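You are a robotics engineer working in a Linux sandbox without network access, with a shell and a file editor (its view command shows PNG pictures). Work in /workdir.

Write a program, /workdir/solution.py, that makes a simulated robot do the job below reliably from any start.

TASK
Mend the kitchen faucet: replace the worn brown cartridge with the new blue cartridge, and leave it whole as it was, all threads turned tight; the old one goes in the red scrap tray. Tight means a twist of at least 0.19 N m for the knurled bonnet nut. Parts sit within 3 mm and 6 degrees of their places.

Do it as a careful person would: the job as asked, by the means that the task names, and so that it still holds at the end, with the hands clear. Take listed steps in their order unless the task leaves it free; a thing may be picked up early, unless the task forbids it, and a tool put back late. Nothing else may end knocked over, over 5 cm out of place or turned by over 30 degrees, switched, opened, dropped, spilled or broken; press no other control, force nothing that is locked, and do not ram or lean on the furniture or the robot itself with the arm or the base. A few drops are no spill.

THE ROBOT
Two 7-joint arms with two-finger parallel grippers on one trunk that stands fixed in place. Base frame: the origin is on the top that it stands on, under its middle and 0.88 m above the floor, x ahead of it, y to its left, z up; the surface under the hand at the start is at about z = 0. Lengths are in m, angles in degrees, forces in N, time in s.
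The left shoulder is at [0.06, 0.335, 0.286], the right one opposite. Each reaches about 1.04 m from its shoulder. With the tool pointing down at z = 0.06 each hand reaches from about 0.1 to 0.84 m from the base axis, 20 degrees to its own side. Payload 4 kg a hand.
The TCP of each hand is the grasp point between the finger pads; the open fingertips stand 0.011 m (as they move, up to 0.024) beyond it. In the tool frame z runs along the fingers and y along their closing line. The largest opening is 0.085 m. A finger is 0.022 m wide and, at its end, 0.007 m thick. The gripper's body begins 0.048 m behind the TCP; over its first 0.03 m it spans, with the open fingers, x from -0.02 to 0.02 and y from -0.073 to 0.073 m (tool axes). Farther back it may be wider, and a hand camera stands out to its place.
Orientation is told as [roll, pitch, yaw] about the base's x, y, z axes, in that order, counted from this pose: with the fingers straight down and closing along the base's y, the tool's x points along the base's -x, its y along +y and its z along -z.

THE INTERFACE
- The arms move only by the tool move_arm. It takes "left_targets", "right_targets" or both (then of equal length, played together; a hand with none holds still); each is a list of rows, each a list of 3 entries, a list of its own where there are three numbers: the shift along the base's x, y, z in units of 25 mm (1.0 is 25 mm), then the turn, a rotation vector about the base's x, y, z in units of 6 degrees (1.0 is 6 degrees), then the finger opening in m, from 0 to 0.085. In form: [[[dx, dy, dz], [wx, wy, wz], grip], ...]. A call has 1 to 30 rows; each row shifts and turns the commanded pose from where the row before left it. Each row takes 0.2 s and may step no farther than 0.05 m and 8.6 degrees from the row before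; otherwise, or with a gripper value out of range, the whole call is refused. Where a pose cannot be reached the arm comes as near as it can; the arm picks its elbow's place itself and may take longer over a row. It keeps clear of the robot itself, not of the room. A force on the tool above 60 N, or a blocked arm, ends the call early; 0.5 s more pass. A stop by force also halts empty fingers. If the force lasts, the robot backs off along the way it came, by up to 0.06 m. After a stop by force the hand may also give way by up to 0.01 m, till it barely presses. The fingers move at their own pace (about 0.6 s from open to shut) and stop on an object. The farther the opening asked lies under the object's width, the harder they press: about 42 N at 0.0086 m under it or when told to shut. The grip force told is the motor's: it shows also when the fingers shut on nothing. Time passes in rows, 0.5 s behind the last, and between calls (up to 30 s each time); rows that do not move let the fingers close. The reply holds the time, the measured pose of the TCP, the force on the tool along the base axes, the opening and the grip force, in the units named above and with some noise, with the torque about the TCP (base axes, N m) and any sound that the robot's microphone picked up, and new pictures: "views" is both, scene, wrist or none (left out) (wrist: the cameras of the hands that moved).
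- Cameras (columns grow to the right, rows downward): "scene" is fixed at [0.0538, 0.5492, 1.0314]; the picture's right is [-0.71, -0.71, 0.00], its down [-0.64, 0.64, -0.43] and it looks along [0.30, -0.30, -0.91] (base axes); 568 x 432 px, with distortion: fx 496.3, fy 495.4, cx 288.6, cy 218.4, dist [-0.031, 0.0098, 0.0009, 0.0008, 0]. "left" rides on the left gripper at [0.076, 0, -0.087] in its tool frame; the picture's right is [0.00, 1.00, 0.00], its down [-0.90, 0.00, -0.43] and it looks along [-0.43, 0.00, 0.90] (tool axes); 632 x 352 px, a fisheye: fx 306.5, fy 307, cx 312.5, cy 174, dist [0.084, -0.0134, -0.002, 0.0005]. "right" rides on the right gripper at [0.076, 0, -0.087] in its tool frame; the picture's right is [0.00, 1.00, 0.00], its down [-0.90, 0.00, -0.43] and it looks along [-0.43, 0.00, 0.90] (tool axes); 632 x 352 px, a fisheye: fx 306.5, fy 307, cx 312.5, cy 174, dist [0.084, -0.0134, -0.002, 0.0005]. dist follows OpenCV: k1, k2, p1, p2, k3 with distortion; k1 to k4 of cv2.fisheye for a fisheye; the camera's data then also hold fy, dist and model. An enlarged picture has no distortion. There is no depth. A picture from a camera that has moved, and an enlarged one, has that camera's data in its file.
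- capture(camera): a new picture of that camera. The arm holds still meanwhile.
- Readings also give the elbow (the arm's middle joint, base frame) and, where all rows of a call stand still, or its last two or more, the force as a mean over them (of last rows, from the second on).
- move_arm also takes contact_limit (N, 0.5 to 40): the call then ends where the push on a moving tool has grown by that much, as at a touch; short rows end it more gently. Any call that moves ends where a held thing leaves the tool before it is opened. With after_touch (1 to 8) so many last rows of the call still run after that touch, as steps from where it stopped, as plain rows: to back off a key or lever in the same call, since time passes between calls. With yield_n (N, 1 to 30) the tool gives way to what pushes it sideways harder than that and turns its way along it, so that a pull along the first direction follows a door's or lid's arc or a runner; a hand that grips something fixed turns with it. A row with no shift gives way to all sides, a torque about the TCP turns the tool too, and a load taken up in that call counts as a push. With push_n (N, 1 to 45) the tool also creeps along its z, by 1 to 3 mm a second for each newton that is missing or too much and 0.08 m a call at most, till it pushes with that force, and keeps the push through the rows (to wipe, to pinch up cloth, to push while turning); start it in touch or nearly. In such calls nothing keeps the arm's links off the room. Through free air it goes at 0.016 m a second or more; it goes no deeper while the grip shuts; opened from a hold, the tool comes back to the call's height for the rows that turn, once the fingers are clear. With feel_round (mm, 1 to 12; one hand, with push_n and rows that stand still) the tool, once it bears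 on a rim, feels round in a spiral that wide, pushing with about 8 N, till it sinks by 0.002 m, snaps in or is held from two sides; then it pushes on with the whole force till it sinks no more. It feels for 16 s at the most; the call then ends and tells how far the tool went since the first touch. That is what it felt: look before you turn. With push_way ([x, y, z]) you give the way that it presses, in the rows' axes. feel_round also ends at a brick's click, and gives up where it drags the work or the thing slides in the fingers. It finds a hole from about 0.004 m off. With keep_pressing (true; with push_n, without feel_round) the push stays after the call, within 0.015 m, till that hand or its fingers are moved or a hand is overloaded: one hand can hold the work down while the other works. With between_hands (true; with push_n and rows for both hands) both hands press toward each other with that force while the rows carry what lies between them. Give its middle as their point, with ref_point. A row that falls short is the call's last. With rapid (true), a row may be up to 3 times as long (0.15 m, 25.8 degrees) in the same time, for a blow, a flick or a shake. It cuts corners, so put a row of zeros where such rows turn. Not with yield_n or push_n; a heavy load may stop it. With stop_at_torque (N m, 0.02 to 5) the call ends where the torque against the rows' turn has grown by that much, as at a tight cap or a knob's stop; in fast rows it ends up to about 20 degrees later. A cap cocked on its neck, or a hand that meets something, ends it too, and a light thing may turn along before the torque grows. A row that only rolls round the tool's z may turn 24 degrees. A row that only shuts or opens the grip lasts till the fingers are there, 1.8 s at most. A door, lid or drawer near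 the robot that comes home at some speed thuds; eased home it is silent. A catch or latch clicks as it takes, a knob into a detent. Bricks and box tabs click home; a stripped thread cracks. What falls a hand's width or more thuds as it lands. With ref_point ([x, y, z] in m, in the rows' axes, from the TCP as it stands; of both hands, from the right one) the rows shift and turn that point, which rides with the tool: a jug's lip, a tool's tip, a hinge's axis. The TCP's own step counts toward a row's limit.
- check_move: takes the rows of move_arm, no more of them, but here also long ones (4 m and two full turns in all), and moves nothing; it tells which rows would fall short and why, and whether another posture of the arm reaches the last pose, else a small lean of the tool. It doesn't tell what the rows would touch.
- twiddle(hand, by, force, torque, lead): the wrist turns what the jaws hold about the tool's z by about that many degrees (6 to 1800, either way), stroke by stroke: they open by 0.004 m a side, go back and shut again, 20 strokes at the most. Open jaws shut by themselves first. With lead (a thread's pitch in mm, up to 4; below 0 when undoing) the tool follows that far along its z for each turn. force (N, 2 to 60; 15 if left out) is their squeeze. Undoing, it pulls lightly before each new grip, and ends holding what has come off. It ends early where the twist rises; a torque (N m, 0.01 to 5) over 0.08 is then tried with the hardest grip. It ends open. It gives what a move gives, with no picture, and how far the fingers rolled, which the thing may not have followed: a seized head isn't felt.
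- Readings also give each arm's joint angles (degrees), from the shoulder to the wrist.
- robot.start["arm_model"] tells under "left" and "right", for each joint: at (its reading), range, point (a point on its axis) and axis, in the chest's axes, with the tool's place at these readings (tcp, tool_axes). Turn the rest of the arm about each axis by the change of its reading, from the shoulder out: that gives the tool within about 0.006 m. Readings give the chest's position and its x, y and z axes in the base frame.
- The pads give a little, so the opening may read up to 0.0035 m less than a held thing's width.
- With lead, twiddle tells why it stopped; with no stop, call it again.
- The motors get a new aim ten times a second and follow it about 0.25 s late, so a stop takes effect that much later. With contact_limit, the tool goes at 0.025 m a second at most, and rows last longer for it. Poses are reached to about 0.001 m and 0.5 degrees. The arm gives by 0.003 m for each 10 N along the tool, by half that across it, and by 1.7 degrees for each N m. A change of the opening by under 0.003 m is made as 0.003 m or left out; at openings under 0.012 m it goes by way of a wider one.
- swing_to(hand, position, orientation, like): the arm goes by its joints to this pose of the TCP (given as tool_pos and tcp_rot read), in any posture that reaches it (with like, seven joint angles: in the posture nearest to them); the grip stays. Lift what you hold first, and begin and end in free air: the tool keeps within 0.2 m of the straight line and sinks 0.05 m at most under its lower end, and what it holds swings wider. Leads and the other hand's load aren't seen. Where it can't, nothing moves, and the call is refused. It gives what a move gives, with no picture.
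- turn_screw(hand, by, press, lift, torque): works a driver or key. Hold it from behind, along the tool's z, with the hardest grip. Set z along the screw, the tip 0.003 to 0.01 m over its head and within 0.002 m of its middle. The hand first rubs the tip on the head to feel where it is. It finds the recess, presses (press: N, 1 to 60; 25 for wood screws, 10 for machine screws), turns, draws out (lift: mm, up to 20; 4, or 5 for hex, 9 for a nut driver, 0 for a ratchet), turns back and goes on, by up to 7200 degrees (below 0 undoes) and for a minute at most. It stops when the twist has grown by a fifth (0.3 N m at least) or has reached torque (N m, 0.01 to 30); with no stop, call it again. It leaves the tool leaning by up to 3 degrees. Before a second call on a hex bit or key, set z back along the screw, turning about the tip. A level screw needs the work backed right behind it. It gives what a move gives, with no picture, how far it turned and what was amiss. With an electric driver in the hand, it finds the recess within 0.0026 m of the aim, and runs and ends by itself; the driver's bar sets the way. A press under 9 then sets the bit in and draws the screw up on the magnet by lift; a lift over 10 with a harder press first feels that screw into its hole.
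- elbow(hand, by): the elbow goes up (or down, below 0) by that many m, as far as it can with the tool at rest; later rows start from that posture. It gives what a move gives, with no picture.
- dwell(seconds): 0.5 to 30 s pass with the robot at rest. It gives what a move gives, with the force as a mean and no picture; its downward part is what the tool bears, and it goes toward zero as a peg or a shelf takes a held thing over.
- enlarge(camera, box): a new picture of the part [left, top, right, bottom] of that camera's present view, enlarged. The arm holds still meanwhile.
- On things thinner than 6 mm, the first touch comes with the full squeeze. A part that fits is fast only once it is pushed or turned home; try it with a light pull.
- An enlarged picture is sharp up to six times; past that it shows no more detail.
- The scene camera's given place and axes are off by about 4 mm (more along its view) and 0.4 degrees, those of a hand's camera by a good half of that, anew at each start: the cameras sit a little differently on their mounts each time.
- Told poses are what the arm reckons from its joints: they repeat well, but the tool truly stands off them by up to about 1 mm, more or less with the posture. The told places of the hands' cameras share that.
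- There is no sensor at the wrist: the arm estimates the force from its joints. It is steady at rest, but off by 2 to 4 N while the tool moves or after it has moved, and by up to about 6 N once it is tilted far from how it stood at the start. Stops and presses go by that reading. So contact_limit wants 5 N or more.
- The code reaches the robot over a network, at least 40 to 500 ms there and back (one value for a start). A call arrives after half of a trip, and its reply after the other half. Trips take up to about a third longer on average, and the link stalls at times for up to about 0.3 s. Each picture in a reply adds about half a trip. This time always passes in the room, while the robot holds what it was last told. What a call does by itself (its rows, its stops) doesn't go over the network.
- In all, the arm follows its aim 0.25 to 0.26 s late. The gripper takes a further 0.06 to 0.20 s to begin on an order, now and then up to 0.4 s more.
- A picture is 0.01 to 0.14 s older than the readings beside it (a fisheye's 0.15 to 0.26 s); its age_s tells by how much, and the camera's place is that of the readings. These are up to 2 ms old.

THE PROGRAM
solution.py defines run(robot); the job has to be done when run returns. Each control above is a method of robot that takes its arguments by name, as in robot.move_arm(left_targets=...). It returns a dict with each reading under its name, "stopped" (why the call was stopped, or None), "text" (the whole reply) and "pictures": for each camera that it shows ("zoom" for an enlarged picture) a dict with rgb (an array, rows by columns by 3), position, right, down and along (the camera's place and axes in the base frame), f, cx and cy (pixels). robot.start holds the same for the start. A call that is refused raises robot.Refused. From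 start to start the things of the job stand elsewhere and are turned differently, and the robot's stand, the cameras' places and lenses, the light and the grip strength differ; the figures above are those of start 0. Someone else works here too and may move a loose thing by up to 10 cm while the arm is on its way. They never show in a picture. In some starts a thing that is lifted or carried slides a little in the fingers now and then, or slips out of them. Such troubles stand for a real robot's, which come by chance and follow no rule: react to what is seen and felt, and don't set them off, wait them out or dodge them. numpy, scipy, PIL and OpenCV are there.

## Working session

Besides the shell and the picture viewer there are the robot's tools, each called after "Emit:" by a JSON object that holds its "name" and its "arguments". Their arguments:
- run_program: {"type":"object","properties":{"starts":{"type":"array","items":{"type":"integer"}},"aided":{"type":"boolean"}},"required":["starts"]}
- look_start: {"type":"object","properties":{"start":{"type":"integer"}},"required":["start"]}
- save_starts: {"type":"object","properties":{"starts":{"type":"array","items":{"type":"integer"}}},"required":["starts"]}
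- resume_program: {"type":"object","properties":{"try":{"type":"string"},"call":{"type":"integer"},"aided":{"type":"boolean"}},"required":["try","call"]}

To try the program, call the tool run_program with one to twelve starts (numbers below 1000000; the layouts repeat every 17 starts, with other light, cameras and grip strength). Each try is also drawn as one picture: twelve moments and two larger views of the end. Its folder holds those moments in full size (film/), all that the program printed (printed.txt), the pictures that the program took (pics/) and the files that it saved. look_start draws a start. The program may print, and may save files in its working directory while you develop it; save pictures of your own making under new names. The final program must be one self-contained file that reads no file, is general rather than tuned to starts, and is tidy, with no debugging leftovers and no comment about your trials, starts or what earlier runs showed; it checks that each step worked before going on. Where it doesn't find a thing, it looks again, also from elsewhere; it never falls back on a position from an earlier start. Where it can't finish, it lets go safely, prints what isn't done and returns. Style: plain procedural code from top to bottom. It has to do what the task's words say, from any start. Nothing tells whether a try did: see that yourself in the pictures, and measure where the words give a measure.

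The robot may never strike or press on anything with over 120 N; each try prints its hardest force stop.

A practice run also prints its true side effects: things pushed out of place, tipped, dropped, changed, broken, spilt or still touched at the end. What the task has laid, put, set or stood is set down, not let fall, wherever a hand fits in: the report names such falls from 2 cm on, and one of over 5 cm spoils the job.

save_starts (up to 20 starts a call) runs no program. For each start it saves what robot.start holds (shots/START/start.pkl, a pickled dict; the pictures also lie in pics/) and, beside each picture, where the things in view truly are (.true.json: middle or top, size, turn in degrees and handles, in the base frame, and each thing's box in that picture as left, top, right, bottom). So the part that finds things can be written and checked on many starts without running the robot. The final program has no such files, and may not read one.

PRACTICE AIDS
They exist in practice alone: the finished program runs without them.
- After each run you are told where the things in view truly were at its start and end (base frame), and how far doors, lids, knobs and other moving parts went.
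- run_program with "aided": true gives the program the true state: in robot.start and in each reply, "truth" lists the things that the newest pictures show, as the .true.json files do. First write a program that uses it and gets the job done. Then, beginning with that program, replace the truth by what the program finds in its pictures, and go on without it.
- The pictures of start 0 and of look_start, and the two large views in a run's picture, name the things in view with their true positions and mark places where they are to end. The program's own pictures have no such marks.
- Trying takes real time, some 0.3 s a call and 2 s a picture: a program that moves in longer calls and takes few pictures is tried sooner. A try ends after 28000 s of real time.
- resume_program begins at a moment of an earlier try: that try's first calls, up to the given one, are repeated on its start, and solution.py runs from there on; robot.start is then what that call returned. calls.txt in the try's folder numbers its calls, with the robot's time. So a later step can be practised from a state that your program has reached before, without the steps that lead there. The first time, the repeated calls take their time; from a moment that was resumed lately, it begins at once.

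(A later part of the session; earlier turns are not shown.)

Emit:
{"name": "run_program", "arguments": {"starts": [206,208,214,215,216,217,218,219], "aided": true}}

```text
start 206: the program ran to its end; ended at 2112 s after 915 calls; force stops 0; side effects: none; picture: runs/021_start206/film.png
truly, at the start (base frame, m): new blue cartridge middle [0.403, 0.186, 0.053], turned 49.0 degrees; dome cover middle [0.363, 0.348, 0.112], turned -97.0 degrees; lever handle middle [0.329, 0.352, 0.155], turned -97.0 degrees; red scrap tray top [0.319, 0.061, 0.019], turned -97.0 degrees; outlet tester middle [0.567, 0.071, 0.377], turned -97.0 degrees; sander switch middle [0.495, 0.003, 0.108], turned to -25.0 degrees (shut -25.0, open 25.0); tape measure middle [0.582, -0.062, 0.38], turned -117.0 degrees; red scrap tray middle [0.319, 0.061, 0.029], turned -97.0 degrees; orbital sander middle [0.537, -0.016, 0.078], turned 83.0 degrees; line laser middle [0.612, 0.196, 0.408], turned 173.0 degrees; carpenters pencil middle [0.564, -0.171, 0.364], turned 176.0 degrees; laser measure middle [0.627, 0.325, 0.374], turned 173.0 degrees; laser measure button middle [0.643, 0.324, 0.391], slid to -0.0 (shut 0.0, open 0.003); sander battery middle [0.614, -0.013, 0.083], turned 83.0 degrees; sanding pad middle [0.538, -0.007, 0.007], turned to -0.0 degrees (shut 0.0, open 360.0); voltage pen middle [0.636, 0.425, 0.37], turned 173.0 degrees
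truly, at the end (base frame, m): dome cover middle [0.364, 0.348, 0.112], turned 88.0 degrees; lever handle middle [0.33, 0.352, 0.156], turned -97.0 degrees; worn brown cartridge middle [0.32, 0.061, 0.057], turned -97.0 degrees; red scrap tray top [0.319, 0.061, 0.019], turned -97.0 degrees; faucet body middle [0.315, 0.354, 0.058], turned -97.0 degrees; faucet job board middle [0.353, 0.349, 0.015], turned -97.0 degrees; laser measure middle [0.627, 0.325, 0.374], turned 173.0 degrees; laser measure button middle [0.643, 0.324, 0.391], slid to -0.0 (shut 0.0, open 0.003); voltage pen middle [0.636, 0.425, 0.37], turned 173.0 degrees; line laser middle [0.612, 0.196, 0.408], turned 173.0 degrees; faucet leaflet middle [0.61, 0.343, 0.133], turned -97.0 degrees; moisture meter middle [0.644, 0.525, 0.373], turned 173.0 degrees; outlet tester middle [0.567, 0.071, 0.377], turned -97.0 degrees; red scrap tray middle [0.319, 0.061, 0.029], turned -97.0 degrees; sander switch middle [0.495, 0.003, 0.108], turned to -25.0 degrees (shut -25.0, open 25.0)
truly, parts that move: sander switch turns from -25 (shut) to 25 (open) degrees: -25 at the start, -25 to -25 on the way, -25 at the end; laser measure button slides from 0 (shut) to 3 (open) mm: -0 at the start, -0 to -0 on the way, -0 at the end; sanding pad turns from 0 (shut) to 360 (open) degrees: -0 at the start, -0 to -0 on the way, -0 at the end; flat battery gauge button slides from 0 (shut) to 2 (open) mm: -0 at the start, -0 to -0 on the way, -0 at the end; sander battery gauge button slides from 0 (shut) to 2 (open) mm: -0 at the start, -0 to -0 on the way, -0 at the end; staple gun lever turns from 0 (shut) to 24 (open) degrees: -0 at the start, -0 to -0 on the way, -0 at the end; charged battery gauge button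 slides from 0 (shut) to 2 (open) mm: -0 at the start, -0 to -0 on the way, -0 at the end
Trying anew: fake.
Trying anew: the dome cover slipped out of the fingers.
Trying anew: fake.
Trying anew: dropped.
Trying anew: fake.
Trying anew: fake.
Trying anew: dropped.
Trying anew: the dome cover slipped out of the fingers.
Trying anew: dropped.
Trying anew: the dome cover slipped out of the fingers.
The faucet is mended.

start 208: the program ran to its end; ended at 1469 s after 678 calls; force stops 0; side effects: none; picture: runs/021_start208/film.png
truly, at the start (base frame, m): new blue cartridge middle [0.443, -0.314, 0.053], turned 94.0 degrees; dome cover middle [0.378, -0.173, 0.112], turned -79.0 degrees; lever handle middle [0.345, -0.179, 0.155], turned -79.0 degrees; red scrap tray top [0.422, -0.46, 0.019], turned -79.0 degrees; moisture meter middle [0.595, 0.079, 0.373], turned -169.0 degrees; voltage pen middle [0.616, -0.018, 0.37], turned -169.0 degrees; moisture meter button middle [0.622, 0.085, 0.389], slid to -0.0 (shut 0.0, open 0.003); laser measure middle [0.637, -0.116, 0.374], turned -169.0 degrees; laser measure button middle [0.653, -0.113, 0.391], slid to -0.0 (shut 0.0, open 0.003); stud finder middle [0.578, 0.198, 0.376], turned -169.0 degrees; outlet tester middle [0.656, -0.377, 0.377], turned -79.0 degrees; tape measure middle [0.709, -0.499, 0.38], turned -99.0 degrees; sander switch middle [0.607, -0.463, 0.108], turned to -25.0 degrees (shut -25.0, open 25.0); line laser middle [0.661, -0.244, 0.408], turned -169.0 degrees; carpenters pencil middle [0.725, -0.609, 0.364], turned -166.0 degrees; faucet leaflet middle [0.608, -0.074, 0.133], turned -80.0 degrees
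truly, at the end (base frame, m): new blue cartridge middle [0.377, -0.173, 0.117], turned -79.0 degrees; dome cover middle [0.379, -0.172, 0.112], turned -79.0 degrees; lever handle middle [0.346, -0.18, 0.156], turned -78.0 degrees; worn brown cartridge middle [0.423, -0.46, 0.057], turned -84.0 degrees; red scrap tray top [0.422, -0.46, 0.019], turned -79.0 degrees; faucet body middle [0.331, -0.181, 0.058], turned -80.0 degrees; faucet job board middle [0.369, -0.175, 0.015], turned -79.0 degrees; laser measure middle [0.637, -0.116, 0.374], turned -169.0 degrees; voltage pen middle [0.616, -0.018, 0.37], turned -169.0 degrees; spares drawer middle [0.545, 0.405, 0.307], slid to 0.0 (shut 0.0, open 0.133); line laser middle [0.661, -0.244, 0.408], turned -169.0 degrees; faucet leaflet middle [0.608, -0.074, 0.133], turned -80.0 degrees; line laser switch middle [0.671, -0.242, 0.463], turned to -25.0 degrees (shut -25.0, open 25.0); moisture meter middle [0.595, 0.079, 0.373], turned -169.0 degrees; outlet tester middle [0.656, -0.377, 0.377], turned -79.0 degrees; moisture meter button middle [0.622, 0.085, 0.389], slid to -0.0 (shut 0.0, open 0.003)
truly, parts that move: moisture meter button slides from 0 (shut) to 3 (open) mm: -0 at the start, -0 to -0 on the way, -0 at the end; laser measure button slides from 0 (shut) to 3 (open) mm: -0 at the start, -0 to -0 on the way, -0 at the end; sander switch turns from -25 (shut) to 25 (open) degrees: -25 at the start, -25 to -25 on the way, -25 at the end; spares drawer slides from 0 (shut) to 133 (open) mm: 0 at the start, 0 to 0 on the way, 0 at the end; line laser switch turns from -25 (shut) to 25 (open) degrees: -25 at the start, -25 to -25 on the way, -25 at the end; sanding pad turns from 0 (shut) to 360 (open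) degrees: -0 at the start, -0 to -0 on the way, -0 at the end; sander battery gauge button slides from 0 (shut) to 2 (open) mm: -0 at the start, -0 to -0 on the way, -0 at the end
Trying anew: fake.
Trying anew: the pressure ring slipped out of the fingers.
Trying anew: the pressure ring slipped out of the fingers.
Trying anew: the new cartridge slipped out of the fingers.
Trying anew: fake.
Trying anew: fake.
Trying anew: fake.
Trying anew: the pressure ring slipped out of the fingers.
The faucet is mended.

start 214: the program ran to its end; ended at 1116 s after 329 calls; force stops 0; side effects: none; picture: runs/021_start214/film.png
truly, at the start (base frame, m): new blue cartridge middle [0.308, 0.156, 0.053], turned 160.0 degrees; dome cover middle [0.429, 0.271, 0.112], turned -104.0 degrees; lever handle middle [0.397, 0.279, 0.155], turned -104.0 degrees; red scrap tray top [0.348, -0.008, 0.019], turned -104.0 degrees; sander switch middle [0.514, -0.089, 0.108], turned to -25.0 degrees (shut -25.0, open 25.0); line laser middle [0.656, 0.087, 0.408], turned 166.0 degrees; tape measure middle [0.592, -0.165, 0.38], turned -124.0 degrees; red scrap tray middle [0.348, -0.008, 0.029], turned -104.0 degrees; orbital sander middle [0.553, -0.113, 0.078], turned 76.0 degrees; laser measure middle [0.688, 0.213, 0.374], turned 166.0 degrees; carpenters pencil middle [0.56, -0.271, 0.364], turned 169.0 degrees; faucet body middle [0.383, 0.282, 0.058], turned -104.0 degrees; sander battery middle [0.63, -0.121, 0.083], turned 76.0 degrees; faucet job board middle [0.419, 0.273, 0.015], turned -104.0 degrees; stud finder middle [0.767, 0.523, 0.376], turned 166.0 degrees; sanding pad middle [0.556, -0.104, 0.007], turned to -0.0 degrees (shut 0.0, open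 360.0)
truly, at the end (base frame, m): new blue cartridge middle [0.308, 0.156, 0.053], turned 160.0 degrees; pressure ring middle [0.429, 0.271, 0.123], turned -104.0 degrees; dome cover middle [0.429, 0.271, 0.112], turned -104.0 degrees; knurled bonnet nut middle [0.429, 0.271, 0.111], turned -104.0 degrees; lever handle middle [0.569, 0.429, 0.027], turned 35.0 degrees; worn brown cartridge middle [0.427, 0.271, 0.117], turned -104.0 degrees; red scrap tray top [0.348, -0.008, 0.019], turned -104.0 degrees; faucet body middle [0.383, 0.282, 0.058], turned -104.0 degrees; faucet job board middle [0.419, 0.273, 0.015], turned -104.0 degrees; faucet leaflet middle [0.658, 0.224, 0.133], turned -104.0 degrees; outlet tester middle [0.595, -0.032, 0.377], turned -104.0 degrees; red scrap tray middle [0.348, -0.008, 0.029], turned -104.0 degrees; sander switch middle [0.514, -0.089, 0.108], turned to -25.0 degrees (shut -25.0, open 25.0)
truly, parts that move: sander switch turns from -25 (shut) to 25 (open) degrees: -25 at the start, -25 to -25 on the way, -25 at the end; sanding pad turns from 0 (shut) to 360 (open) degrees: -0 at the start, -0 to -0 on the way, -0 at the end; sander battery gauge button slides from 0 (shut) to 2 (open) mm: -0 at the start, -0 to -0 on the way, -0 at the end; spares drawer slides from 0 (shut) to 133 (open) mm: 0 at the start, 0 to 0 on the way, 0 at the end; flat battery gauge button slides from 0 (shut) to 2 (open) mm: -0 at the start, -0 to -0 on the way, -0 at the end; charged battery release button slides from 0 (shut) to 3 (open) mm: -0 at the start, -0 to -0 on the way, -0 at the end; charged battery gauge button slides from 0 (shut) to 2 (open) mm: -0 at the start, -0 to -0 on the way, -0 at the end; staple gun lever turns from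 0 (shut) to 24 (open) degrees: -0 at the start, -0 to -0 on the way, -0 at the end
Trying anew: dropped.
Trying anew: fake.
Stopped: the lever is nowhere to be seen. Not done: take off the lever, take off the dome cover, take off the bonnet nut, take off the pressure ring, scrap the worn cartridge, fit the new cartridge, fit the pressure ring, fit the bonnet nut, fit the dome cover, fit the lever, see that the worn cartridge is still in the tray.

start 215: the program ran to its end; ended at 1274 s after 632 calls; force stops 0; side effects: fc worn was dropped, not set down; picture: runs/021_start215/film.png
truly, at the start (base frame, m): new blue cartridge middle [0.466, -0.36, 0.053], turned -29.0 degrees; dome cover middle [0.381, -0.189, 0.112], turned -81.0 degrees; lever handle middle [0.348, -0.194, 0.155], turned -81.0 degrees; red scrap tray top [0.417, -0.477, 0.019], turned -81.0 degrees; moisture meter middle [0.604, 0.057, 0.373], turned -171.0 degrees; voltage pen middle [0.623, -0.041, 0.37], turned -171.0 degrees; moisture meter button middle [0.631, 0.062, 0.389], slid to -0.0 (shut 0.0, open 0.003); laser measure middle [0.641, -0.139, 0.374], turned -171.0 degrees; outlet tester middle [0.653, -0.401, 0.377], turned -81.0 degrees; stud finder middle [0.591, 0.177, 0.376], turned -171.0 degrees; stud finder button middle [0.606, 0.179, 0.395], slid to -0.0 (shut 0.0, open 0.003); tape measure middle [0.703, -0.525, 0.38], turned -101.0 degrees; sander switch middle [0.601, -0.485, 0.108], turned to -25.0 degrees (shut -25.0, open 25.0); red scrap tray middle [0.417, -0.477, 0.029], turned -81.0 degrees; line laser middle [0.662, -0.268, 0.408], turned -171.0 degrees; orbital sander middle [0.647, -0.492, 0.078], turned 99.0 degrees
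truly, at the end (base frame, m): new blue cartridge middle [0.38, -0.189, 0.117], turned -81.0 degrees; dome cover middle [0.382, -0.188, 0.112], turned -81.0 degrees; lever handle middle [0.348, -0.194, 0.156], turned -81.0 degrees; worn brown cartridge middle [0.423, -0.476, 0.035], turned 99.0 degrees; red scrap tray top [0.417, -0.477, 0.019], turned -81.0 degrees; faucet body middle [0.334, -0.196, 0.058], turned -81.0 degrees; faucet job board middle [0.371, -0.191, 0.015], turned -81.0 degrees; laser measure middle [0.641, -0.139, 0.374], turned -171.0 degrees; brads drawer middle [0.543, 0.513, 0.307], slid to -0.0 (shut 0.0, open 0.133); voltage pen middle [0.623, -0.041, 0.37], turned -171.0 degrees; wedges drawer middle [0.563, 0.384, 0.385], slid to 0.0 (shut 0.0, open 0.133); line laser middle [0.662, -0.268, 0.408], turned -171.0 degrees; faucet leaflet middle [0.603, -0.125, 0.133], turned -81.0 degrees; spares drawer middle [0.563, 0.384, 0.307], slid to 0.0 (shut 0.0, open 0.133); moisture meter middle [0.604, 0.057, 0.373], turned -171.0 degrees; outlet tester middle [0.653, -0.401, 0.377], turned -81.0 degrees
truly, parts that move: moisture meter button slides from 0 (shut) to 3 (open) mm: -0 at the start, -0 to -0 on the way, -0 at the end; stud finder button slides from 0 (shut) to 3 (open) mm: -0 at the start, -0 to -0 on the way, -0 at the end; sander switch turns from -25 (shut) to 25 (open) degrees: -25 at the start, -25 to -25 on the way, -25 at the end; brads drawer slides from 0 (shut) to 133 (open) mm: -0 at the start, -0 to -0 on the way, -0 at the end; wedges drawer slides from 0 (shut) to 133 (open) mm: 0 at the start, 0 to 0 on the way, 0 at the end; spares drawer slides from 0 (shut) to 133 (open) mm: 0 at the start, 0 to 0 on the way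, 0 at the end; sanding pad turns from 0 (shut) to 360 (open) degrees: -0 at the start, -0 to -0 on the way, -0 at the end; sander battery gauge button slides from 0 (shut) to 2 (open) mm: -0 at the start, -0 to -0 on the way, -0 at the end
Trying anew: fake.
Trying anew: the worn cartridge slipped out of the fingers.
Trying anew: dropped.
Trying anew: fake.
Trying anew: dropped.
Trying anew: fake.
The faucet is mended.

start 216: the program ran to its end; ended at 1159 s after 532 calls; force stops 0; side effects: none; picture: runs/021_start216/film.png
truly, at the start (base frame, m): new blue cartridge middle [0.436, 0.275, 0.053], turned 170.0 degrees; dome cover middle [0.358, 0.336, 0.112], turned -95.0 degrees; lever handle middle [0.325, 0.339, 0.155], turned -95.0 degrees; red scrap tray top [0.324, 0.048, 0.019], turned -95.0 degrees; outlet tester middle [0.572, 0.066, 0.377], turned -95.0 degrees; moisture meter middle [0.634, 0.522, 0.373], turned 175.0 degrees; voltage pen middle [0.629, 0.422, 0.37], turned 175.0 degrees; tape measure middle [0.591, -0.066, 0.38], turned -115.0 degrees; laser measure middle [0.623, 0.322, 0.374], turned 175.0 degrees; stud finder middle [0.649, 0.641, 0.376], turned 175.0 degrees; sander switch middle [0.502, -0.004, 0.108], turned to -25.0 degrees (shut -25.0, open 25.0); laser measure button middle [0.639, 0.321, 0.391], slid to -0.0 (shut 0.0, open 0.003); line laser middle [0.612, 0.193, 0.408], turned 175.0 degrees; carpenters pencil middle [0.577, -0.176, 0.364], turned 178.0 degrees; red scrap tray middle [0.324, 0.048, 0.029], turned -95.0 degrees; orbital sander middle [0.544, -0.022, 0.078], turned 85.0 degrees
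truly, at the end (base frame, m): dome cover middle [0.36, 0.336, 0.112], turned -85.0 degrees; lever handle middle [0.326, 0.339, 0.156], turned -95.0 degrees; worn brown cartridge middle [0.325, 0.047, 0.057], turned -94.0 degrees; red scrap tray top [0.325, 0.048, 0.019], turned -95.0 degrees; faucet body middle [0.312, 0.34, 0.058], turned -95.0 degrees; faucet job board middle [0.349, 0.337, 0.015], turned -95.0 degrees; laser measure middle [0.623, 0.322, 0.374], turned 175.0 degrees; laser measure button middle [0.639, 0.321, 0.391], slid to -0.0 (shut 0.0, open 0.003); voltage pen middle [0.629, 0.422, 0.37], turned 175.0 degrees; line laser middle [0.612, 0.193, 0.408], turned 175.0 degrees; faucet leaflet middle [0.596, 0.353, 0.133], turned -96.0 degrees; moisture meter middle [0.634, 0.522, 0.373], turned 175.0 degrees; outlet tester middle [0.572, 0.066, 0.377], turned -95.0 degrees; red scrap tray middle [0.325, 0.048, 0.029], turned -95.0 degrees; sander switch middle [0.502, -0.004, 0.108], turned to -25.0 degrees (shut -25.0, open 25.0)
truly, parts that move: sander switch turns from -25 (shut) to 25 (open) degrees: -25 at the start, -25 to -25 on the way, -25 at the end; laser measure button slides from 0 (shut) to 3 (open) mm: -0 at the start, -0 to -0 on the way, -0 at the end; spares drawer slides from 0 (shut) to 133 (open) mm: 0 at the start, 0 to 0 on the way, 0 at the end; wedges drawer slides from 0 (shut) to 133 (open) mm: 0 at the start, 0 to 0 on the way, 0 at the end; sanding pad turns from 0 (shut) to 360 (open) degrees: -0 at the start, -0 to -0 on the way, -0 at the end; sander battery gauge button slides from 0 (shut) to 2 (open) mm: -0 at the start, -0 to -0 on the way, -0 at the end; sander battery release button slides from 0 (shut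) to 3 (open) mm: -0 at the start, -0 to -0 on the way, -0 at the end
Trying anew: fake.
Trying anew: fake.
Trying anew: the bonnet nut slipped out of the fingers.
Trying anew: fake.
Trying anew: fake.
Trying anew: dropped.
The faucet is mended.

start 217: the program ran to its end; ended at 1229 s after 580 calls; force stops 0; side effects: none; picture: runs/021_start217/film.png
truly, at the start (base frame, m): new blue cartridge middle [0.441, -0.454, 0.053], turned 62.0 degrees; dome cover middle [0.389, -0.274, 0.112], turned -82.0 degrees; lever handle middle [0.355, -0.278, 0.155], turned -82.0 degrees; red scrap tray top [0.417, -0.562, 0.019], turned -82.0 degrees; stud finder middle [0.608, 0.087, 0.376], turned -172.0 degrees; moisture meter middle [0.618, -0.033, 0.373], turned -172.0 degrees; stud finder button middle [0.623, 0.089, 0.395], slid to -0.0 (shut 0.0, open 0.003); voltage pen middle [0.635, -0.132, 0.37], turned -172.0 degrees; outlet tester middle [0.655, -0.492, 0.377], turned -82.0 degrees; line laser middle [0.667, -0.36, 0.408], turned -172.0 degrees; voltage pen button middle [0.682, -0.126, 0.383], slid to -0.0 (shut 0.0, open 0.003); line laser switch middle [0.677, -0.358, 0.463], turned to -25.0 degrees (shut -25.0, open 25.0); laser measure middle [0.65, -0.231, 0.374], turned -172.0 degrees; wedges drawer middle [0.586, 0.294, 0.385], slid to 0.0 (shut 0.0, open 0.133); spares drawer middle [0.586, 0.294, 0.307], slid to 0.0 (shut 0.0, open 0.133); laser measure button middle [0.666, -0.229, 0.391], slid to -0.0 (shut 0.0, open 0.003)
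truly, at the end (base frame, m): new blue cartridge middle [0.388, -0.274, 0.117], turned -83.0 degrees; dome cover middle [0.39, -0.273, 0.112], turned -82.0 degrees; lever handle middle [0.356, -0.278, 0.157], turned -82.0 degrees; worn brown cartridge middle [0.422, -0.559, 0.038], turned 97.0 degrees; red scrap tray top [0.418, -0.565, 0.019], turned -81.0 degrees; faucet body middle [0.342, -0.28, 0.058], turned -82.0 degrees; faucet job board middle [0.379, -0.275, 0.015], turned -82.0 degrees; laser measure middle [0.65, -0.231, 0.374], turned -172.0 degrees; laser measure button middle [0.666, -0.229, 0.391], slid to -0.0 (shut 0.0, open 0.003); voltage pen middle [0.635, -0.132, 0.37], turned -172.0 degrees; line laser middle [0.667, -0.36, 0.408], turned -172.0 degrees; brads drawer middle [0.569, 0.424, 0.307], slid to -0.0 (shut 0.0, open 0.133); faucet leaflet middle [0.621, -0.184, 0.133], turned -84.0 degrees; voltage pen button middle [0.682, -0.126, 0.383], slid to -0.0 (shut 0.0, open 0.003); line laser switch middle [0.677, -0.358, 0.463], turned to -25.0 degrees (shut -25.0, open 25.0); moisture meter middle [0.618, -0.033, 0.373], turned -172.0 degrees
truly, parts that move: stud finder button slides from 0 (shut) to 3 (open) mm: -0 at the start, -0 to -0 on the way, -0 at the end; voltage pen button slides from 0 (shut) to 3 (open) mm: -0 at the start, -0 to -0 on the way, -0 at the end; line laser switch turns from -25 (shut) to 25 (open) degrees: -25 at the start, -25 to -25 on the way, -25 at the end; wedges drawer slides from 0 (shut) to 133 (open) mm: 0 at the start, 0 to 0 on the way, 0 at the end; spares drawer slides from 0 (shut) to 133 (open) mm: 0 at the start, 0 to 0 on the way, 0 at the end; laser measure button slides from 0 (shut)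 to 3 (open) mm: -0 at the start, -0 to -0 on the way, -0 at the end; brads drawer slides from 0 (shut) to 133 (open) mm: -0 at the start, -0 to -0 on the way, -0 at the end; sander switch turns from -25 (shut) to 25 (open) degrees: -25 at the start, -25 to -25 on the way, -25 at the end
Trying anew: fake.
Trying anew: dropped.
Trying anew: fake.
Trying anew: fake.
Trying anew: fake.
Trying anew: the pressure ring slipped out of the fingers.
The faucet is mended.

start 218: the program ran to its end; ended at 1135 s after 544 calls; force stops 0; side effects: none; picture: runs/021_start218/film.png
truly, at the start (base frame, m): new blue cartridge middle [0.275, 0.195, 0.053], turned 36.0 degrees; dome cover middle [0.386, 0.365, 0.112], turned -95.0 degrees; lever handle middle [0.352, 0.368, 0.155], turned -95.0 degrees; red scrap tray top [0.351, 0.077, 0.019], turned -95.0 degrees; outlet tester middle [0.598, 0.094, 0.377], turned -95.0 degrees; tape measure middle [0.617, -0.038, 0.38], turned -115.0 degrees; sander switch middle [0.528, 0.024, 0.108], turned to -25.0 degrees (shut -25.0, open 25.0); laser measure middle [0.651, 0.35, 0.374], turned 175.0 degrees; voltage pen middle [0.657, 0.45, 0.37], turned 175.0 degrees; moisture meter middle [0.662, 0.55, 0.373], turned 175.0 degrees; carpenters pencil middle [0.603, -0.148, 0.364], turned 178.0 degrees; voltage pen button middle [0.704, 0.446, 0.383], slid to -0.0 (shut 0.0, open 0.003); red scrap tray middle [0.351, 0.077, 0.029], turned -95.0 degrees; faucet body middle [0.338, 0.369, 0.058], turned -95.0 degrees; line laser middle [0.639, 0.221, 0.408], turned 175.0 degrees; orbital sander middle [0.571, 0.007, 0.078], turned 85.0 degrees
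truly, at the end (base frame, m): dome cover middle [0.387, 0.365, 0.112], turned -95.0 degrees; lever handle middle [0.352, 0.368, 0.156], turned -95.0 degrees; worn brown cartridge middle [0.352, 0.076, 0.057], turned -94.0 degrees; red scrap tray top [0.351, 0.077, 0.019], turned -95.0 degrees; faucet body middle [0.338, 0.369, 0.058], turned -95.0 degrees; faucet job board middle [0.376, 0.366, 0.015], turned -95.0 degrees; laser measure middle [0.651, 0.35, 0.374], turned 175.0 degrees; laser measure button middle [0.666, 0.349, 0.391], slid to -0.0 (shut 0.0, open 0.003); voltage pen middle [0.657, 0.45, 0.37], turned 175.0 degrees; line laser middle [0.639, 0.221, 0.408], turned 175.0 degrees; faucet leaflet middle [0.625, 0.341, 0.133], turned -96.0 degrees; voltage pen button middle [0.704, 0.446, 0.383], slid to -0.0 (shut 0.0, open 0.003); line laser switch middle [0.649, 0.22, 0.463], turned to -25.0 degrees (shut -25.0, open 25.0); moisture meter middle [0.662, 0.55, 0.373], turned 175.0 degrees; outlet tester middle [0.598, 0.094, 0.377], turned -95.0 degrees; red scrap tray middle [0.351, 0.077, 0.029], turned -95.0 degrees
truly, parts that move: sander switch turns from -25 (shut) to 25 (open) degrees: -25 at the start, -25 to -25 on the way, -25 at the end; voltage pen button slides from 0 (shut) to 3 (open) mm: -0 at the start, -0 to -0 on the way, -0 at the end; line laser switch turns from -25 (shut) to 25 (open) degrees: -25 at the start, -25 to -25 on the way, -25 at the end; sanding pad turns from 0 (shut) to 360 (open) degrees: -0 at the start, -0 to -0 on the way, -0 at the end; sander battery gauge button slides from 0 (shut) to 2 (open) mm: -0 at the start, -0 to -0 on the way, -0 at the end; flat battery gauge button slides from 0 (shut) to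 2 (open) mm: -0 at the start, -0 to -0 on the way, -0 at the end; laser measure button slides from 0 (shut) to 3 (open) mm: -0 at the start, -0 to -0 on the way, -0 at the end
Trying anew: dropped.
Trying anew: fake.
Trying anew: fake.
Trying anew: fake.
Trying anew: fake.
The faucet is mended.

start 219: the program ran to its end; ended at 985 s after 451 calls; force stops 0; side effects: none; picture: runs/021_start219/film.png
truly, at the start (base frame, m): new blue cartridge middle [0.412, 0.372, 0.053], turned 118.0 degrees; dome cover middle [0.32, 0.385, 0.112], turned -91.0 degrees; lever handle middle [0.286, 0.386, 0.155], turned -91.0 degrees; red scrap tray top [0.307, 0.095, 0.019], turned -91.0 degrees; tape measure middle [0.581, 0.001, 0.38], turned -111.0 degrees; outlet tester middle [0.552, 0.131, 0.377], turned -91.0 degrees; carpenters pencil middle [0.575, -0.109, 0.364], turned -178.0 degrees; laser measure middle [0.585, 0.391, 0.374], turned 179.0 degrees; sander switch middle [0.488, 0.056, 0.108], turned to -25.0 degrees (shut -25.0, open 25.0); laser measure button middle [0.601, 0.391, 0.391], slid to -0.0 (shut 0.0, open 0.003); moisture meter middle [0.581, 0.591, 0.373], turned 179.0 degrees; line laser middle [0.584, 0.261, 0.408], turned 179.0 degrees; line laser switch middle [0.594, 0.261, 0.463], turned to -25.0 degrees (shut -25.0, open 25.0); orbital sander middle [0.532, 0.042, 0.078], turned 89.0 degrees; staple gun lever middle [0.569, -0.164, 0.134], turned to -0.0 degrees (shut 0.0, open 24.0); stud finder middle [0.588, 0.711, 0.376], turned 179.0 degrees
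truly, at the end (base frame, m): dome cover middle [0.321, 0.386, 0.112], turned -90.0 degrees; lever handle middle [0.287, 0.386, 0.156], turned -91.0 degrees; worn brown cartridge middle [0.307, 0.094, 0.057], turned -90.0 degrees; red scrap tray top [0.307, 0.095, 0.019], turned -91.0 degrees; faucet body middle [0.272, 0.386, 0.058], turned -91.0 degrees; faucet job board middle [0.31, 0.385, 0.015], turned -91.0 degrees; laser measure middle [0.585, 0.391, 0.374], turned 179.0 degrees; line laser middle [0.584, 0.261, 0.408], turned 179.0 degrees; faucet leaflet middle [0.559, 0.413, 0.133], turned -92.0 degrees; outlet tester middle [0.552, 0.131, 0.377], turned -91.0 degrees; red scrap tray middle [0.307, 0.095, 0.029], turned -91.0 degrees; sander switch middle [0.488, 0.056, 0.108], turned to -25.0 degrees (shut -25.0, open 25.0)
truly, parts that move: sander switch turns from -25 (shut) to 25 (open) degrees: -25 at the start, -25 to -25 on the way, -25 at the end; laser measure button slides from 0 (shut) to 3 (open) mm: -0 at the start, -0 to -0 on the way, -0 at the end; line laser switch turns from -25 (shut) to 25 (open) degrees: -25 at the start, -25 to -25 on the way, -25 at the end; staple gun lever turns from 0 (shut) to 24 (open) degrees: -0 at the start, -0 to -0 on the way, -0 at the end; stud finder button slides from 0 (shut) to 3 (open) mm: -0 at the start, -0 to -0 on the way, -0 at the end; spares drawer slides from 0 (shut) to 133 (open) mm: 0 at the start, 0 to 0 on the way, 0 at the end; flat battery gauge button slides from 0 (shut) to 2 (open) mm: -0 at the start, -0 to -0 on the way, -0 at the end; sander battery gauge button slides from 0 (shut) to 2 (open) mm: -0 at the start, -0 to -0 on the way, -0 at the end
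Trying anew: the bonnet nut slipped out of the fingers.
Trying anew: fake.
Trying anew: fake.
Trying anew: fake.
The faucet is mended.
```

```bash
cd /workdir && cat dev/sum.py; for s in 214 215 217; do echo == $s; grep -n "DROP\|!!\|identified\|SOUND\|make_room\|shove" runs/021_start$s/log.txt | cut -c1-170 | head -50; done
```

```text
import sys,re,glob
import numpy as np
for d in sorted(sum([glob.glob('/workdir/runs/'+a+'*') for a in sys.argv[1:]],[])):
    L=open(d+'/log.txt').read().split('\n'); print('==',d.split('/')[-1],re.sub(r' +',' ',L[-2].strip()),'unwinds',sum(l.endswith(' unwind') for l in L))
    marks={}; errs={}; n=0
    for l in L:
        m=re.search(r'fit (\w+) ([\d.]+) .*n1 v1',l)
        if m: marks.setdefault(m[1],[]).append(float(m[2]))
        m=re.search(r'fit (\w+) ([\d.]+) .*err \[(.*?)\].*n1 v1',l)
        if m and float(m[2])>.55: errs.setdefault(m[1],[]).append([float(x) for x in m[3].split()])
        if re.search(r'!!|SOUND|DROP|feel_round|identified|out of reach|Traceback|Error',l) and 'snap' not in l and not ('pop' in l and n<2):
            n+=1
            if n<16: print(' ',re.sub(r' +',' ',l).replace('[ ','[')[:150])
    if n>=16: print('  ...',n)
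    print('  marks',' '.join('%s %.2f/%.2f'%(k[:2],min(v),np.median(v)) for k,v in marks.items()).replace('0.','.'),'| tw',*[l.split()[-1] for l in L if ' twist ' in l and 'play' not in l][-3:],'snap' if any('snap' in l for l in L) else 'NOSNAP')
    if errs: print('  errs',' '.join('%s %.1f,%.1f,%.1f'%(k[:2],*np.median(v,0)) for k,v in errs.items()))
== 214
37:  53  114.3    identified new 0.74 [ -89.3 -142.    15.1] y-96.3 t0.1 14s
47:  61  141.0      SOUND ['heard: pop']
53:  66  153.7     DROP tipped lever [ 58.4 225.3  46.8] y134.3 t52.3
54:  66  153.7     !! Mishap dropped | hand [ 44.4 239.6  63.3] y133.6 t51.5 w85.1 None
64:  79  180.8     identified lever 0.63 [ 68.3 212.   24.5] y140.4 t24.6 14s
70:  82  203.3    DROP fake lever [ 68.1 212.   23.7] y140.8 t24.6
71:  82  203.3    !! Mishap fake | hand [ 68.6 214.8 105. ] y-54.2 t5.4 w56.0 None
81:  92  227.1     identified lever 0.43 [ 71.6 209.2  47.8] y179.9 t169.7 13s
88:  99  259.7     identified lever 0.41 [ 71.6 208.5  43.7] y-18.9 t171.9 13s
103: 122  324.7     identified lever 0.42 [ 71.5 208.9  44.1] y-58.6 t172.6 14s
110: 129  357.5     identified lever 0.42 [ 71.7 208.4  45.8] y-108.5 t172.8 13s
118: 135  386.3     identified lever 0.41 [ 73.4 202.3  51.6] y-135.5 t177.4 13s
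125: 142  418.8     identified lever 0.42 [ 70.9 209.4  44.1] y-28.3 t172.4 14s
133: 150  446.7     identified lever 0.31 [184.8 647.9  32. ] y-175.2 t95.7 15s
141: 157  477.0     identified lever 0.20 [-10.5 589.6  26.2] y-9.5 t177.4 13s
149: 163  505.3     identified lever 0.37 [111.5 209.6  42.2] y-40.7 t172.8 12s
157: 171  537.9     identified lever 0.23 [ -1.9   9.7 132.1] y0.7 t11.7 13s
172: 200  608.9     identified lever 0.31 [ 73.3 207.8  53.7] y109.7 t175.4 13s
180: 206  637.8     identified lever 0.30 [ 76.2 204.6  52.4] y118.9 t176.3 13s
188: 216  671.2     identified lever 0.41 [ -56.3 -326.2   40.4] y-97.9 t91.9 14s
195: 224  700.6     identified lever 0.42 [ -53.5 -368.8   32.2] y170.0 t84.3 14s
203: 232  730.3     identified lever 0.29 [  70.1 -415.3   44.7] y86.9 t96.0 13s
211: 240  759.0     identified lever 0.42 [  39.2 -367.1   37.1] y1.0 t92.7 12s
218: 246  785.6     identified lever 0.37 [  32.3 -323.1   40. ] y-100.1 t94.0 14s
226: 252  816.9     identified lever 0.34 [  5.6  -5.2 145.9] y1.5 t17.5 12s
241: 278  885.0     identified lever 0.31 [ 73.6 207.3  51.9] y145.7 t175.5 14s
249: 284  915.1     identified lever 0.39 [ 80.8 202.3  54.4] y61.3 t173.4 13s
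256: 292  951.3     identified lever 0.43 [ 72.2 207.   45.8] y-31.8 t174.7 14s
264: 300  979.2     identified lever 0.31 [190.4 534.2  36. ] y-92.1 t102.7 16s
272: 307 1013.4     identified lever 0.40 [-77.1 -30.1  76.3] y79.4 t101.1 10s
279: 314 1042.1     identified lever 0.38 [-78.7 -28.1  66.6] y82.1 t97.2 10s
287: 321 1070.0     identified lever 0.27 [ -36.5 -626.4   39.4] y16.7 t89.7 12s
295: 327 1099.1     identified lever 0.24 [  4.   -7.8 136.4] y2.3 t21.8 11s
297: 327 1099.1    !! Stuck the lever is nowhere to be seen | hand [-10.9  24.9 286.1] y115.3 t0.1 w85.1 None
== 215
37:  52  115.1    identified new 0.79 [  58.3 -181.    15. ] y51.9 t0.0 13s
47:  60  141.2      SOUND ['heard: pop']
113: 141  323.7    DROP fake ring [  0.7   0.3 119.2] y-0.0 t0.0
114: 141  323.7    !! Mishap fake | hand [  0.2   0.  199.3] y0.2 t0.1 w54.8 None
130: 157  358.8     identified ring 0.75 [ -0.3   0.2 117.8] y0.0 t1.7 4s
164: 183  411.0     DROP old [  -8.6 -265.4  101.8] y0.4 t0.1
165: 184  412.3      !! Mishap the worn cartridge slipped out of the fingers | hand [  -7.5 -265.6  168.8] y0.0 t0.4 w0.0 None
184: 203  452.5     identified old 0.71 [ -22.4 -265.1   36.4] y48.1 t90.0 12s
213: 227  515.4    identified old 0.69 [ -41.4 -287.4   35.7] y131.3 t89.9 13s
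230: 244  562.9     DROP tipped new [  76.1 -159.1   62.9] y-157.1 t47.3
231: 244  562.9     !! Mishap dropped | hand [  49.2 -199.8  108.6] y-142.5 t47.3 w85.3 None
250: 263  603.2     identified new 0.79 [  71.2 -163.2   15.2] y-144.9 t0.1 12s
298: 308  698.1    DROP fake nut [ 24.8 165.6  16.7] y-0.1 t0.3
299: 308  698.1    !! Mishap fake | hand [ 25.5 165.1 106. ] y-0.1 t0.3 w68.9 None
313: 322  730.5     identified nut 0.80 [ 24.8 165.9  17.2] y-0.0 t0.1 5s
326: 334  759.4     DROP tipped nut [  5.8 178.5  78. ] y60.3 t44.9
327: 334  759.4     !! Mishap dropped | hand [  9.1 154.4 101.3] y60.3 t45.1 w84.8 None
341: 349  793.1     identified nut 0.80 [  0.5 191.1  17.2] y-0.0 t0.0 6s
471: 586 1177.3    DROP fake dome [ 0.6  0.4 85.1] y-0.0 t0.4
472: 586 1177.3    !! Mishap fake | hand [ -0.1   0.6 169.3] y0.3 t0.4 w72.0 None
484: 599 1208.7     identified dome 0.70 [ 0.8  1.2 86.7] y-0.2 t0.5 5s
510: 623 1255.9     SOUND ['heard: snap']
== 217
37:  53  115.4    identified new 0.77 [  26.9 -185.6   15.1] y144.8 t0.1 14s
47:  61  142.2      SOUND ['heard: pop']
60:  69  158.2    DROP fake lever [ 54.6 314.4  16.6] y-0.3 t0.0
61:  69  158.2    !! Mishap fake | hand [ 52.8 314.9  99.1] y0.1 t0.9 w54.0 None
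71:  81  185.8     identified lever 0.60 [ 54.3 314.5  17.2] y0.0 t1.0 14s
154: 185  413.3     DROP tipped old [ -90.4 -262.8   73.5] y-50.7 t51.9
155: 185  413.3     !! Mishap dropped | hand [ -65.  -308.8  114.3] y-50.7 t51.7 w84.8 None
174: 207  453.7     identified old 0.18 [ -60.7 -349.7   35.6] y88.7 t92.6 12s
190: 234  517.2     identified old 0.65 [ -16.4 -285.9   37.2] y100.1 t79.5 14s
199: 241  542.4    DROP fake old [ -16.3 -286.9   37.4] y100.3 t79.2
200: 242  544.4    !! Mishap fake | hand [ -15.  -301.1  112.3] y-85.6 t10.8 w52.8 None
219: 264  586.0     identified old 0.60 [ -16.4 -286.    37.3] y98.9 t79.3 13s
248: 289  644.1    identified old 0.64 [ -43.1 -288.    39.1] y179.3 t90.1 13s
258: 296  666.5    DROP fake new [  27.  -185.1   14.8] y144.3 t0.3
259: 296  666.5    !! Mishap fake | hand [  27.  -184.9  136.1] y84.5 t0.1 w41.5 None
278: 314  705.6     identified new 0.76 [  26.9 -185.4   14.8] y144.5 t0.1 12s
286: 320  727.0    DROP fake new [  27.  -185.1   15.2] y144.5 t0.3
287: 321  728.9    !! Mishap fake | hand [  26.6 -184.3  136.5] y84.5 t0.3 w42.0 None
306: 339  768.0     identified new 0.74 [  26.9 -185.5   14.7] y144.3 t0.1 12s
340: 369  831.6     DROP ring [-44.9 148.5 101.4] y-0.1 t1.1
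341: 370  832.8      !! Mishap the pressure ring slipped out of the fingers | hand [-45.4 148.6 127. ] y0.2 t0.8 w0.0 None
357: 386  867.7     identified ring 0.68 [-50.2 166.   16.7] y-0.1 t3.4 3s
```

```bash
cd /workdir && sed -n '160,166p;184,216p' runs/021_start215/log.txt | cut -c1-210; tail -22 runs/021_start215/log.txt | cut -c1-200; echo; sed -n '219,250p' runs/021_start217/log.txt | cut -c1-210
```

```text
 182  406.7     fit old 0.65 [ 2.   0.4 91.5] y-0.7 t5.8 err [ 2.   0.2 -6.5] y-0.6 n3 v1
 182  406.7    hold [ -0.6  -0.2 -67. ] t0.6 w23.9
 182  406.7   set_down
 182  406.7    rest [  -9.  -287.8   19. ] y0.4 t0.0 gap 0.0 0s
 183  411.0     DROP old [  -8.6 -265.4  101.8] y0.4 t0.1
 184  412.3      !! Mishap the worn cartridge slipped out of the fingers | hand [  -7.5 -265.6  168.8] y0.0 t0.4 w0.0 None
 184  412.3   review old
 203  452.5     identified old 0.71 [ -22.4 -265.1   36.4] y48.1 t90.0 12s
 203  452.5     dump 4 ident_old
 203  452.5   plan 0.2s ('hand', '[ -22.7 -315.1   52.9] y-90.3 t0.0', 'w', 24, 42, False)
 203  452.5   plan 0.2s ('hand', '[ -22.7 -315.1   52.9] y-90.3 t0.0', 'w', 24, 42, False)
 203  452.5   come_to <old w24 [12.4 11.  50. ]> 42
 206  474.8    at [ -23.8 -314.3  108.4] y-90.0 t0.4 j [  1.  30.  39. 115. -27.  43. -27.] roll -55 0.3s
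 207  474.8     fit old 0.77 [ -22.1 -265.5   36. ] y48.2 t89.8 TRUE [ -24.  -303.1   35. ] tilt 90 n1 v1
 209  479.2    go-> False [ -21.6 -315.8   52.4] y-89.9 t0.2 aim [ -22.3 -315.5   52.7] y-90.2 t0.2 F [-0.1, -0.7, -0.3] held 
 210  479.2     fit old 0.74 [ -22.5 -266.    36.4] y48.2 t90.0 TRUE [ -24.  -303.1   35. ] tilt 90 n1 v1
 210  479.2   take <old w24 [12.4 11.  50. ]>
 213  483.4     fit old 0.63 [ -22.3 -265.1   56.1] y48.0 t90.4 TRUE [ -23.8 -302.1   55. ] tilt 90 n1 v1
 213  483.4     fit old 0.65 [ -22.2 -264.5   55.8] y47.9 t90.8 TRUE [ -23.8 -302.1   55. ] tilt 90 n3 v1
 213  483.4    hold [-50.8   0.3 -16.3] t90.6 w23.5
 213  483.4   set_down
 213  483.4    rest [ -41.5 -287.5   36.6] y137.9 t90.0 gap 0.0 0s
 214  488.9    at [   9.4 -288.2  108.3] y-0.1 t0.5 j [-10.  28.  15. 112. -11.  40.  41.] roll 30 0.2s
 215  488.9    spot_tray 0.55 [  11.  -275.8    0. ] y-90.1 t0.0
 216  488.9     fit old 0.66 [ -41.3 -287.4   91.3] y137.2 t90.1 TRUE [  -4.5 -289.    91. ] tilt 90 n1 v1
 216  488.9     fit old 0.64 [ -42.1 -287.4   91. ] y137.3 t90.7 TRUE [  -4.5 -289.    91. ] tilt 90 n3 v1
 216  488.9    hold [-50.8   0.7 -16.5] t90.6 w23.5
 218  495.0    go-> True [   9.3 -288.    52.4] y0.4 t0.4 aim [   9.2 -287.9   48.7] y0.4 t0.6 F [-2.6, -0.5, 0.4] held [ -41.4 -287.6   35.5] y137.7 t90.2
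 218  495.0    let_go
 221  499.8   inspect old [  -8.9 -287.9   35.4]
 222  504.9    at [ -32.4 -337.4  220. ] y-114.9 t0.2 j [  7.  21.  50. 104. -19.  63. -56.] roll -77 0.1s
 224  510.1    at [   5.6 -289.1  219.7] y-0.4 t0.0 j [ -5.  18.  21. 103.  -7.  60.  38.] roll 29 0.1s
 226  515.4    at [ -31.6 -238.6  219.7] y115.2 t0.2 j [-18.  11.  -1. 112.   0.  58. 141.] roll 140 0.1s
 227  515.4     fit old 0.55 [ -41.4 -287.4   35.8] y-2.0 t90.0 TRUE [  -4.5 -289.    35. ] tilt 90 n8 v3
 227  515.4     fit old 0.55 [ -41.4 -287.4   35.8] y-1.8 t90.0 TRUE [  -4.5 -289.    35. ] tilt 90 n7 v3
 227  515.4     fit old 0.69 [ -41.4 -287.4   35.7] y131.3 t89.9 TRUE [  -4.5 -289.    35. ] tilt 90 n4 v3
 227  515.4    identified old 0.69 [ -41.4 -287.4   35.7] y131.3 t89.9 13s
 227  515.4    dump 5 ident_old
 229  534.8   at [  42.8 -276.8  220. ] y0.1 t0.0 j [-2. 21. 21. 98. -9. 62. 35.] roll 26 0.2s
 230  534.8   spot_tray 0.65 [  -9.  -287.8    0. ] y179.9 t0.0
 608 1228.7   insert
 609 1234.9    at [ -1.8  -1.1 195.3] y14.8 t0.4 j [ 46.  14.  27. 115.  -8.  53.   9.] roll -1 0.2s
 610 1234.9     fit lever 0.75 [ -0.4  -0.8 170.2] y0.1 t0.7 err [0.5 0.9 0.7] y0.2 n1 v1
 610 1234.9     fit lever 0.48 [ -6.3  -2.4 163.9] y-1.1 t2.6 err [-5.4 -0.7 -5.6] y-1.0 n3 v1
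 610 1234.9    hold [  1.3  -0.1 -25.1] t1.1 w37.6
 614 1240.6    go-> True [ -1.5  -0.1 174.5] y14.8 t1.1 aim [ -1.7  -0.3 157.2] y14.7 t1.1 F [0.2, 0.2, -5.5] held [  0.3   0.3 149.5] y0.1 t0.2
 615 1242.3    play {'push_n': 12} False [ -0.    0.  170.9] y14.8 t1.4 F [-3.2, -1.1, 11.3] M [0.09, -0.24, 0.14] []
 616 1245.0    play {'push_n': 20} False [ -0.3  -0.1 165.3] y14.7 t1.3 F [-4.8, -1.4, 20.4] M [-0.11, 0.15, 0.1] []
 616 1245.0    let_go
 619 1249.2     fit lever 0.83 [  0.4   0.3 137.8] y0.3 t0.8 err [ 0.   0.2 -0.7] y0.4 n1 v1
 619 1249.2   press_lever
 620 1251.8    at [ -0.1  -0.2 220.7] y0.3 t0.2 j [ 48.  12.  28. 112.  -6.  58.  -7.] roll -15 0.0s
 622 1255.9    go-> True [ -0.7   0.4 191. ] y0.3 t0.2 aim [  0.    0.  170.5] y-0.0 t0.0 F [-0.7, 0.4, 2.6] held 
 623 1255.9     SOUND ['heard: snap']
 623 1258.9    play {'push_n': 45} False [ -0.7   0.3 189.6] y0.3 t0.1 F [-12.9, -4.5, 45.1] M [-0.22, 0.29, -0.08] ['heard: snap']
 626 1261.9    fit lever 0.82 [  0.1   0.3 136.5] y0.2 t0.1 err [-0.2  0.2 -2. ] y0.3 n1 v1
 626 1261.9  persist scrap old
 628 1268.1   at [  23.1 -288.1  219.9] y-0.2 t0.2 j [  6.  21.  36. 101. -14.  62.  43.] roll 28 0.1s
 629 1268.1   spot_tray 0.68 [  -9.  -287.8    0. ] y179.9 t0.0
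 630 1268.1    fit old 0.74 [ -41.4 -288.9   35.7] y131.3 t90.0 TRUE [  -3.7 -290.1   35. ] tilt 90 n1 v1
 630 1268.1  withdraw
 632 1274.2  end cpu 112

 264  586.0     identified old 0.60 [ -16.4 -286.    37.3] y98.9 t79.3 13s
 264  586.0     dump 7 ident_old
 264  586.0   plan 0.2s ('hand', '[ -14.5 -310.6   57.8] y-85.7 t10.7', 'w', 35, 53, False)
 264  586.0   plan 0.2s ('hand', '[ -14.5 -310.6   57.8] y-85.7 t10.7', 'w', 35, 53, False)
 264  586.0   come_to <old w35 [15.5 -1.3 28. ]> 53
 266  604.8    at [ -15.5 -300.   111.2] y-85.8 t10.7 j [-14.  28.  20. 114.  -2.  32. -45.] roll -62 0.1s
 267  604.8     fit old 0.73 [ -16.2 -286.6   37.2] y99.0 t79.3 TRUE [ -13.9 -322.1   43. ] tilt 80 n1 v1
 269  609.3    go-> False [ -13.7 -310.8   58.4] y-85.8 t10.8 aim [ -14.4 -311.1   57.7] y-85.7 t10.7 F [0.7, -0.1, 1.3] held 
 270  609.3     fit old 0.73 [ -16.  -286.7   37.5] y99.1 t79.2 TRUE [ -13.9 -322.1   43. ] tilt 80 n1 v1
 270  609.3   take <old w35 [15.5 -1.3 28. ]>
 273  613.4     fit old 0.72 [ -16.  -286.5   56.8] y99.1 t79.2 TRUE [ -13.9 -322.1   63. ] tilt 79 n1 v1
 273  613.4     fit old 0.73 [ -16.  -286.1   56.4] y99.1 t79.6 TRUE [ -13.9 -322.1   63. ] tilt 79 n3 v1
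 273  613.4    hold [-28.    0.  -16.3] t90.0 w34.3
 273  613.4   set_down
 273  613.4    rest [ -42.4 -290.6   40. ] y-175.2 t90.0 gap 0.0 0s
 274  618.6    at [ -14.5 -290.8  111.5] y0.0 t0.1 j [-40.  30.  -8. 107.   6.  43.  36.] roll 41 0.2s
 275  618.6    spot_tray 0.62 [   6.2 -278.8    0. ] y-90.6 t0.0
 276  618.6     fit old 0.70 [ -42.7 -290.7   94.6] y-174.8 t90.0 TRUE [  -6.6 -289.8   94. ] tilt 90 n1 v1
 276  618.6     fit old 0.70 [ -42.7 -290.7   94.6] y-174.8 t90.0 TRUE [  -6.6 -289.8   94. ] tilt 90 n3 v1
 276  618.6    hold [-28.3   0.  -16.9] t90.0 w34.3
 278  624.6    go-> True [ -14.2 -290.6   55.7] y-0.3 t0.0 aim [ -14.1 -290.6   51.9] y-0.2 t0.1 F [0.4, -0.3, 0.4] held [ -42.5 -290.4   38.8] y-175.2 t90.0
 278  624.6    let_go
 281  629.1   inspect old [ -10.  -290.6   38.8]
 283  634.2    at [ -33.2 -251.7  220.2] y-60.3 t29.7 j [  4.   2.  24. 131.  37.  26. -64.] roll -69 0.1s
 286  638.9    at [ -32.4 -338.1  220.6] y-115.0 t0.2 j [-19.  24.  30.  95. -13.  64. -55.] roll -68 0.1s
 288  644.1    at [  42.8 -290.5  220.3] y0.0 t0.1 j [-28.  26.   2.  90.  -1.  65.  37.] roll 36 0.1s
 289  644.1     fit old 0.56 [ -43.  -287.9   39.2] y-1.1 t90.1 TRUE [  -6.2 -286.8   38. ] tilt 90 n9 v3
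 289  644.1     fit old 0.56 [ -43.  -287.9   39.2] y-1.1 t90.1 TRUE [  -6.2 -286.8   38. ] tilt 90 n7 v3
 289  644.1     fit old 0.64 [ -43.1 -288.    39.1] y179.3 t90.1 TRUE [  -6.2 -286.8   38. ] tilt 90 n4 v3
 289  644.1    identified old 0.64 [ -43.1 -288.    39.1] y179.3 t90.1 13s
 289  644.1    dump 8 ident_old
 291  660.2   at [  36.5 -279.3  220.1] y0.0 t0.1 j [-27.  24.   2.  92.  -1.  64.  37.] roll 35 0.0s
```

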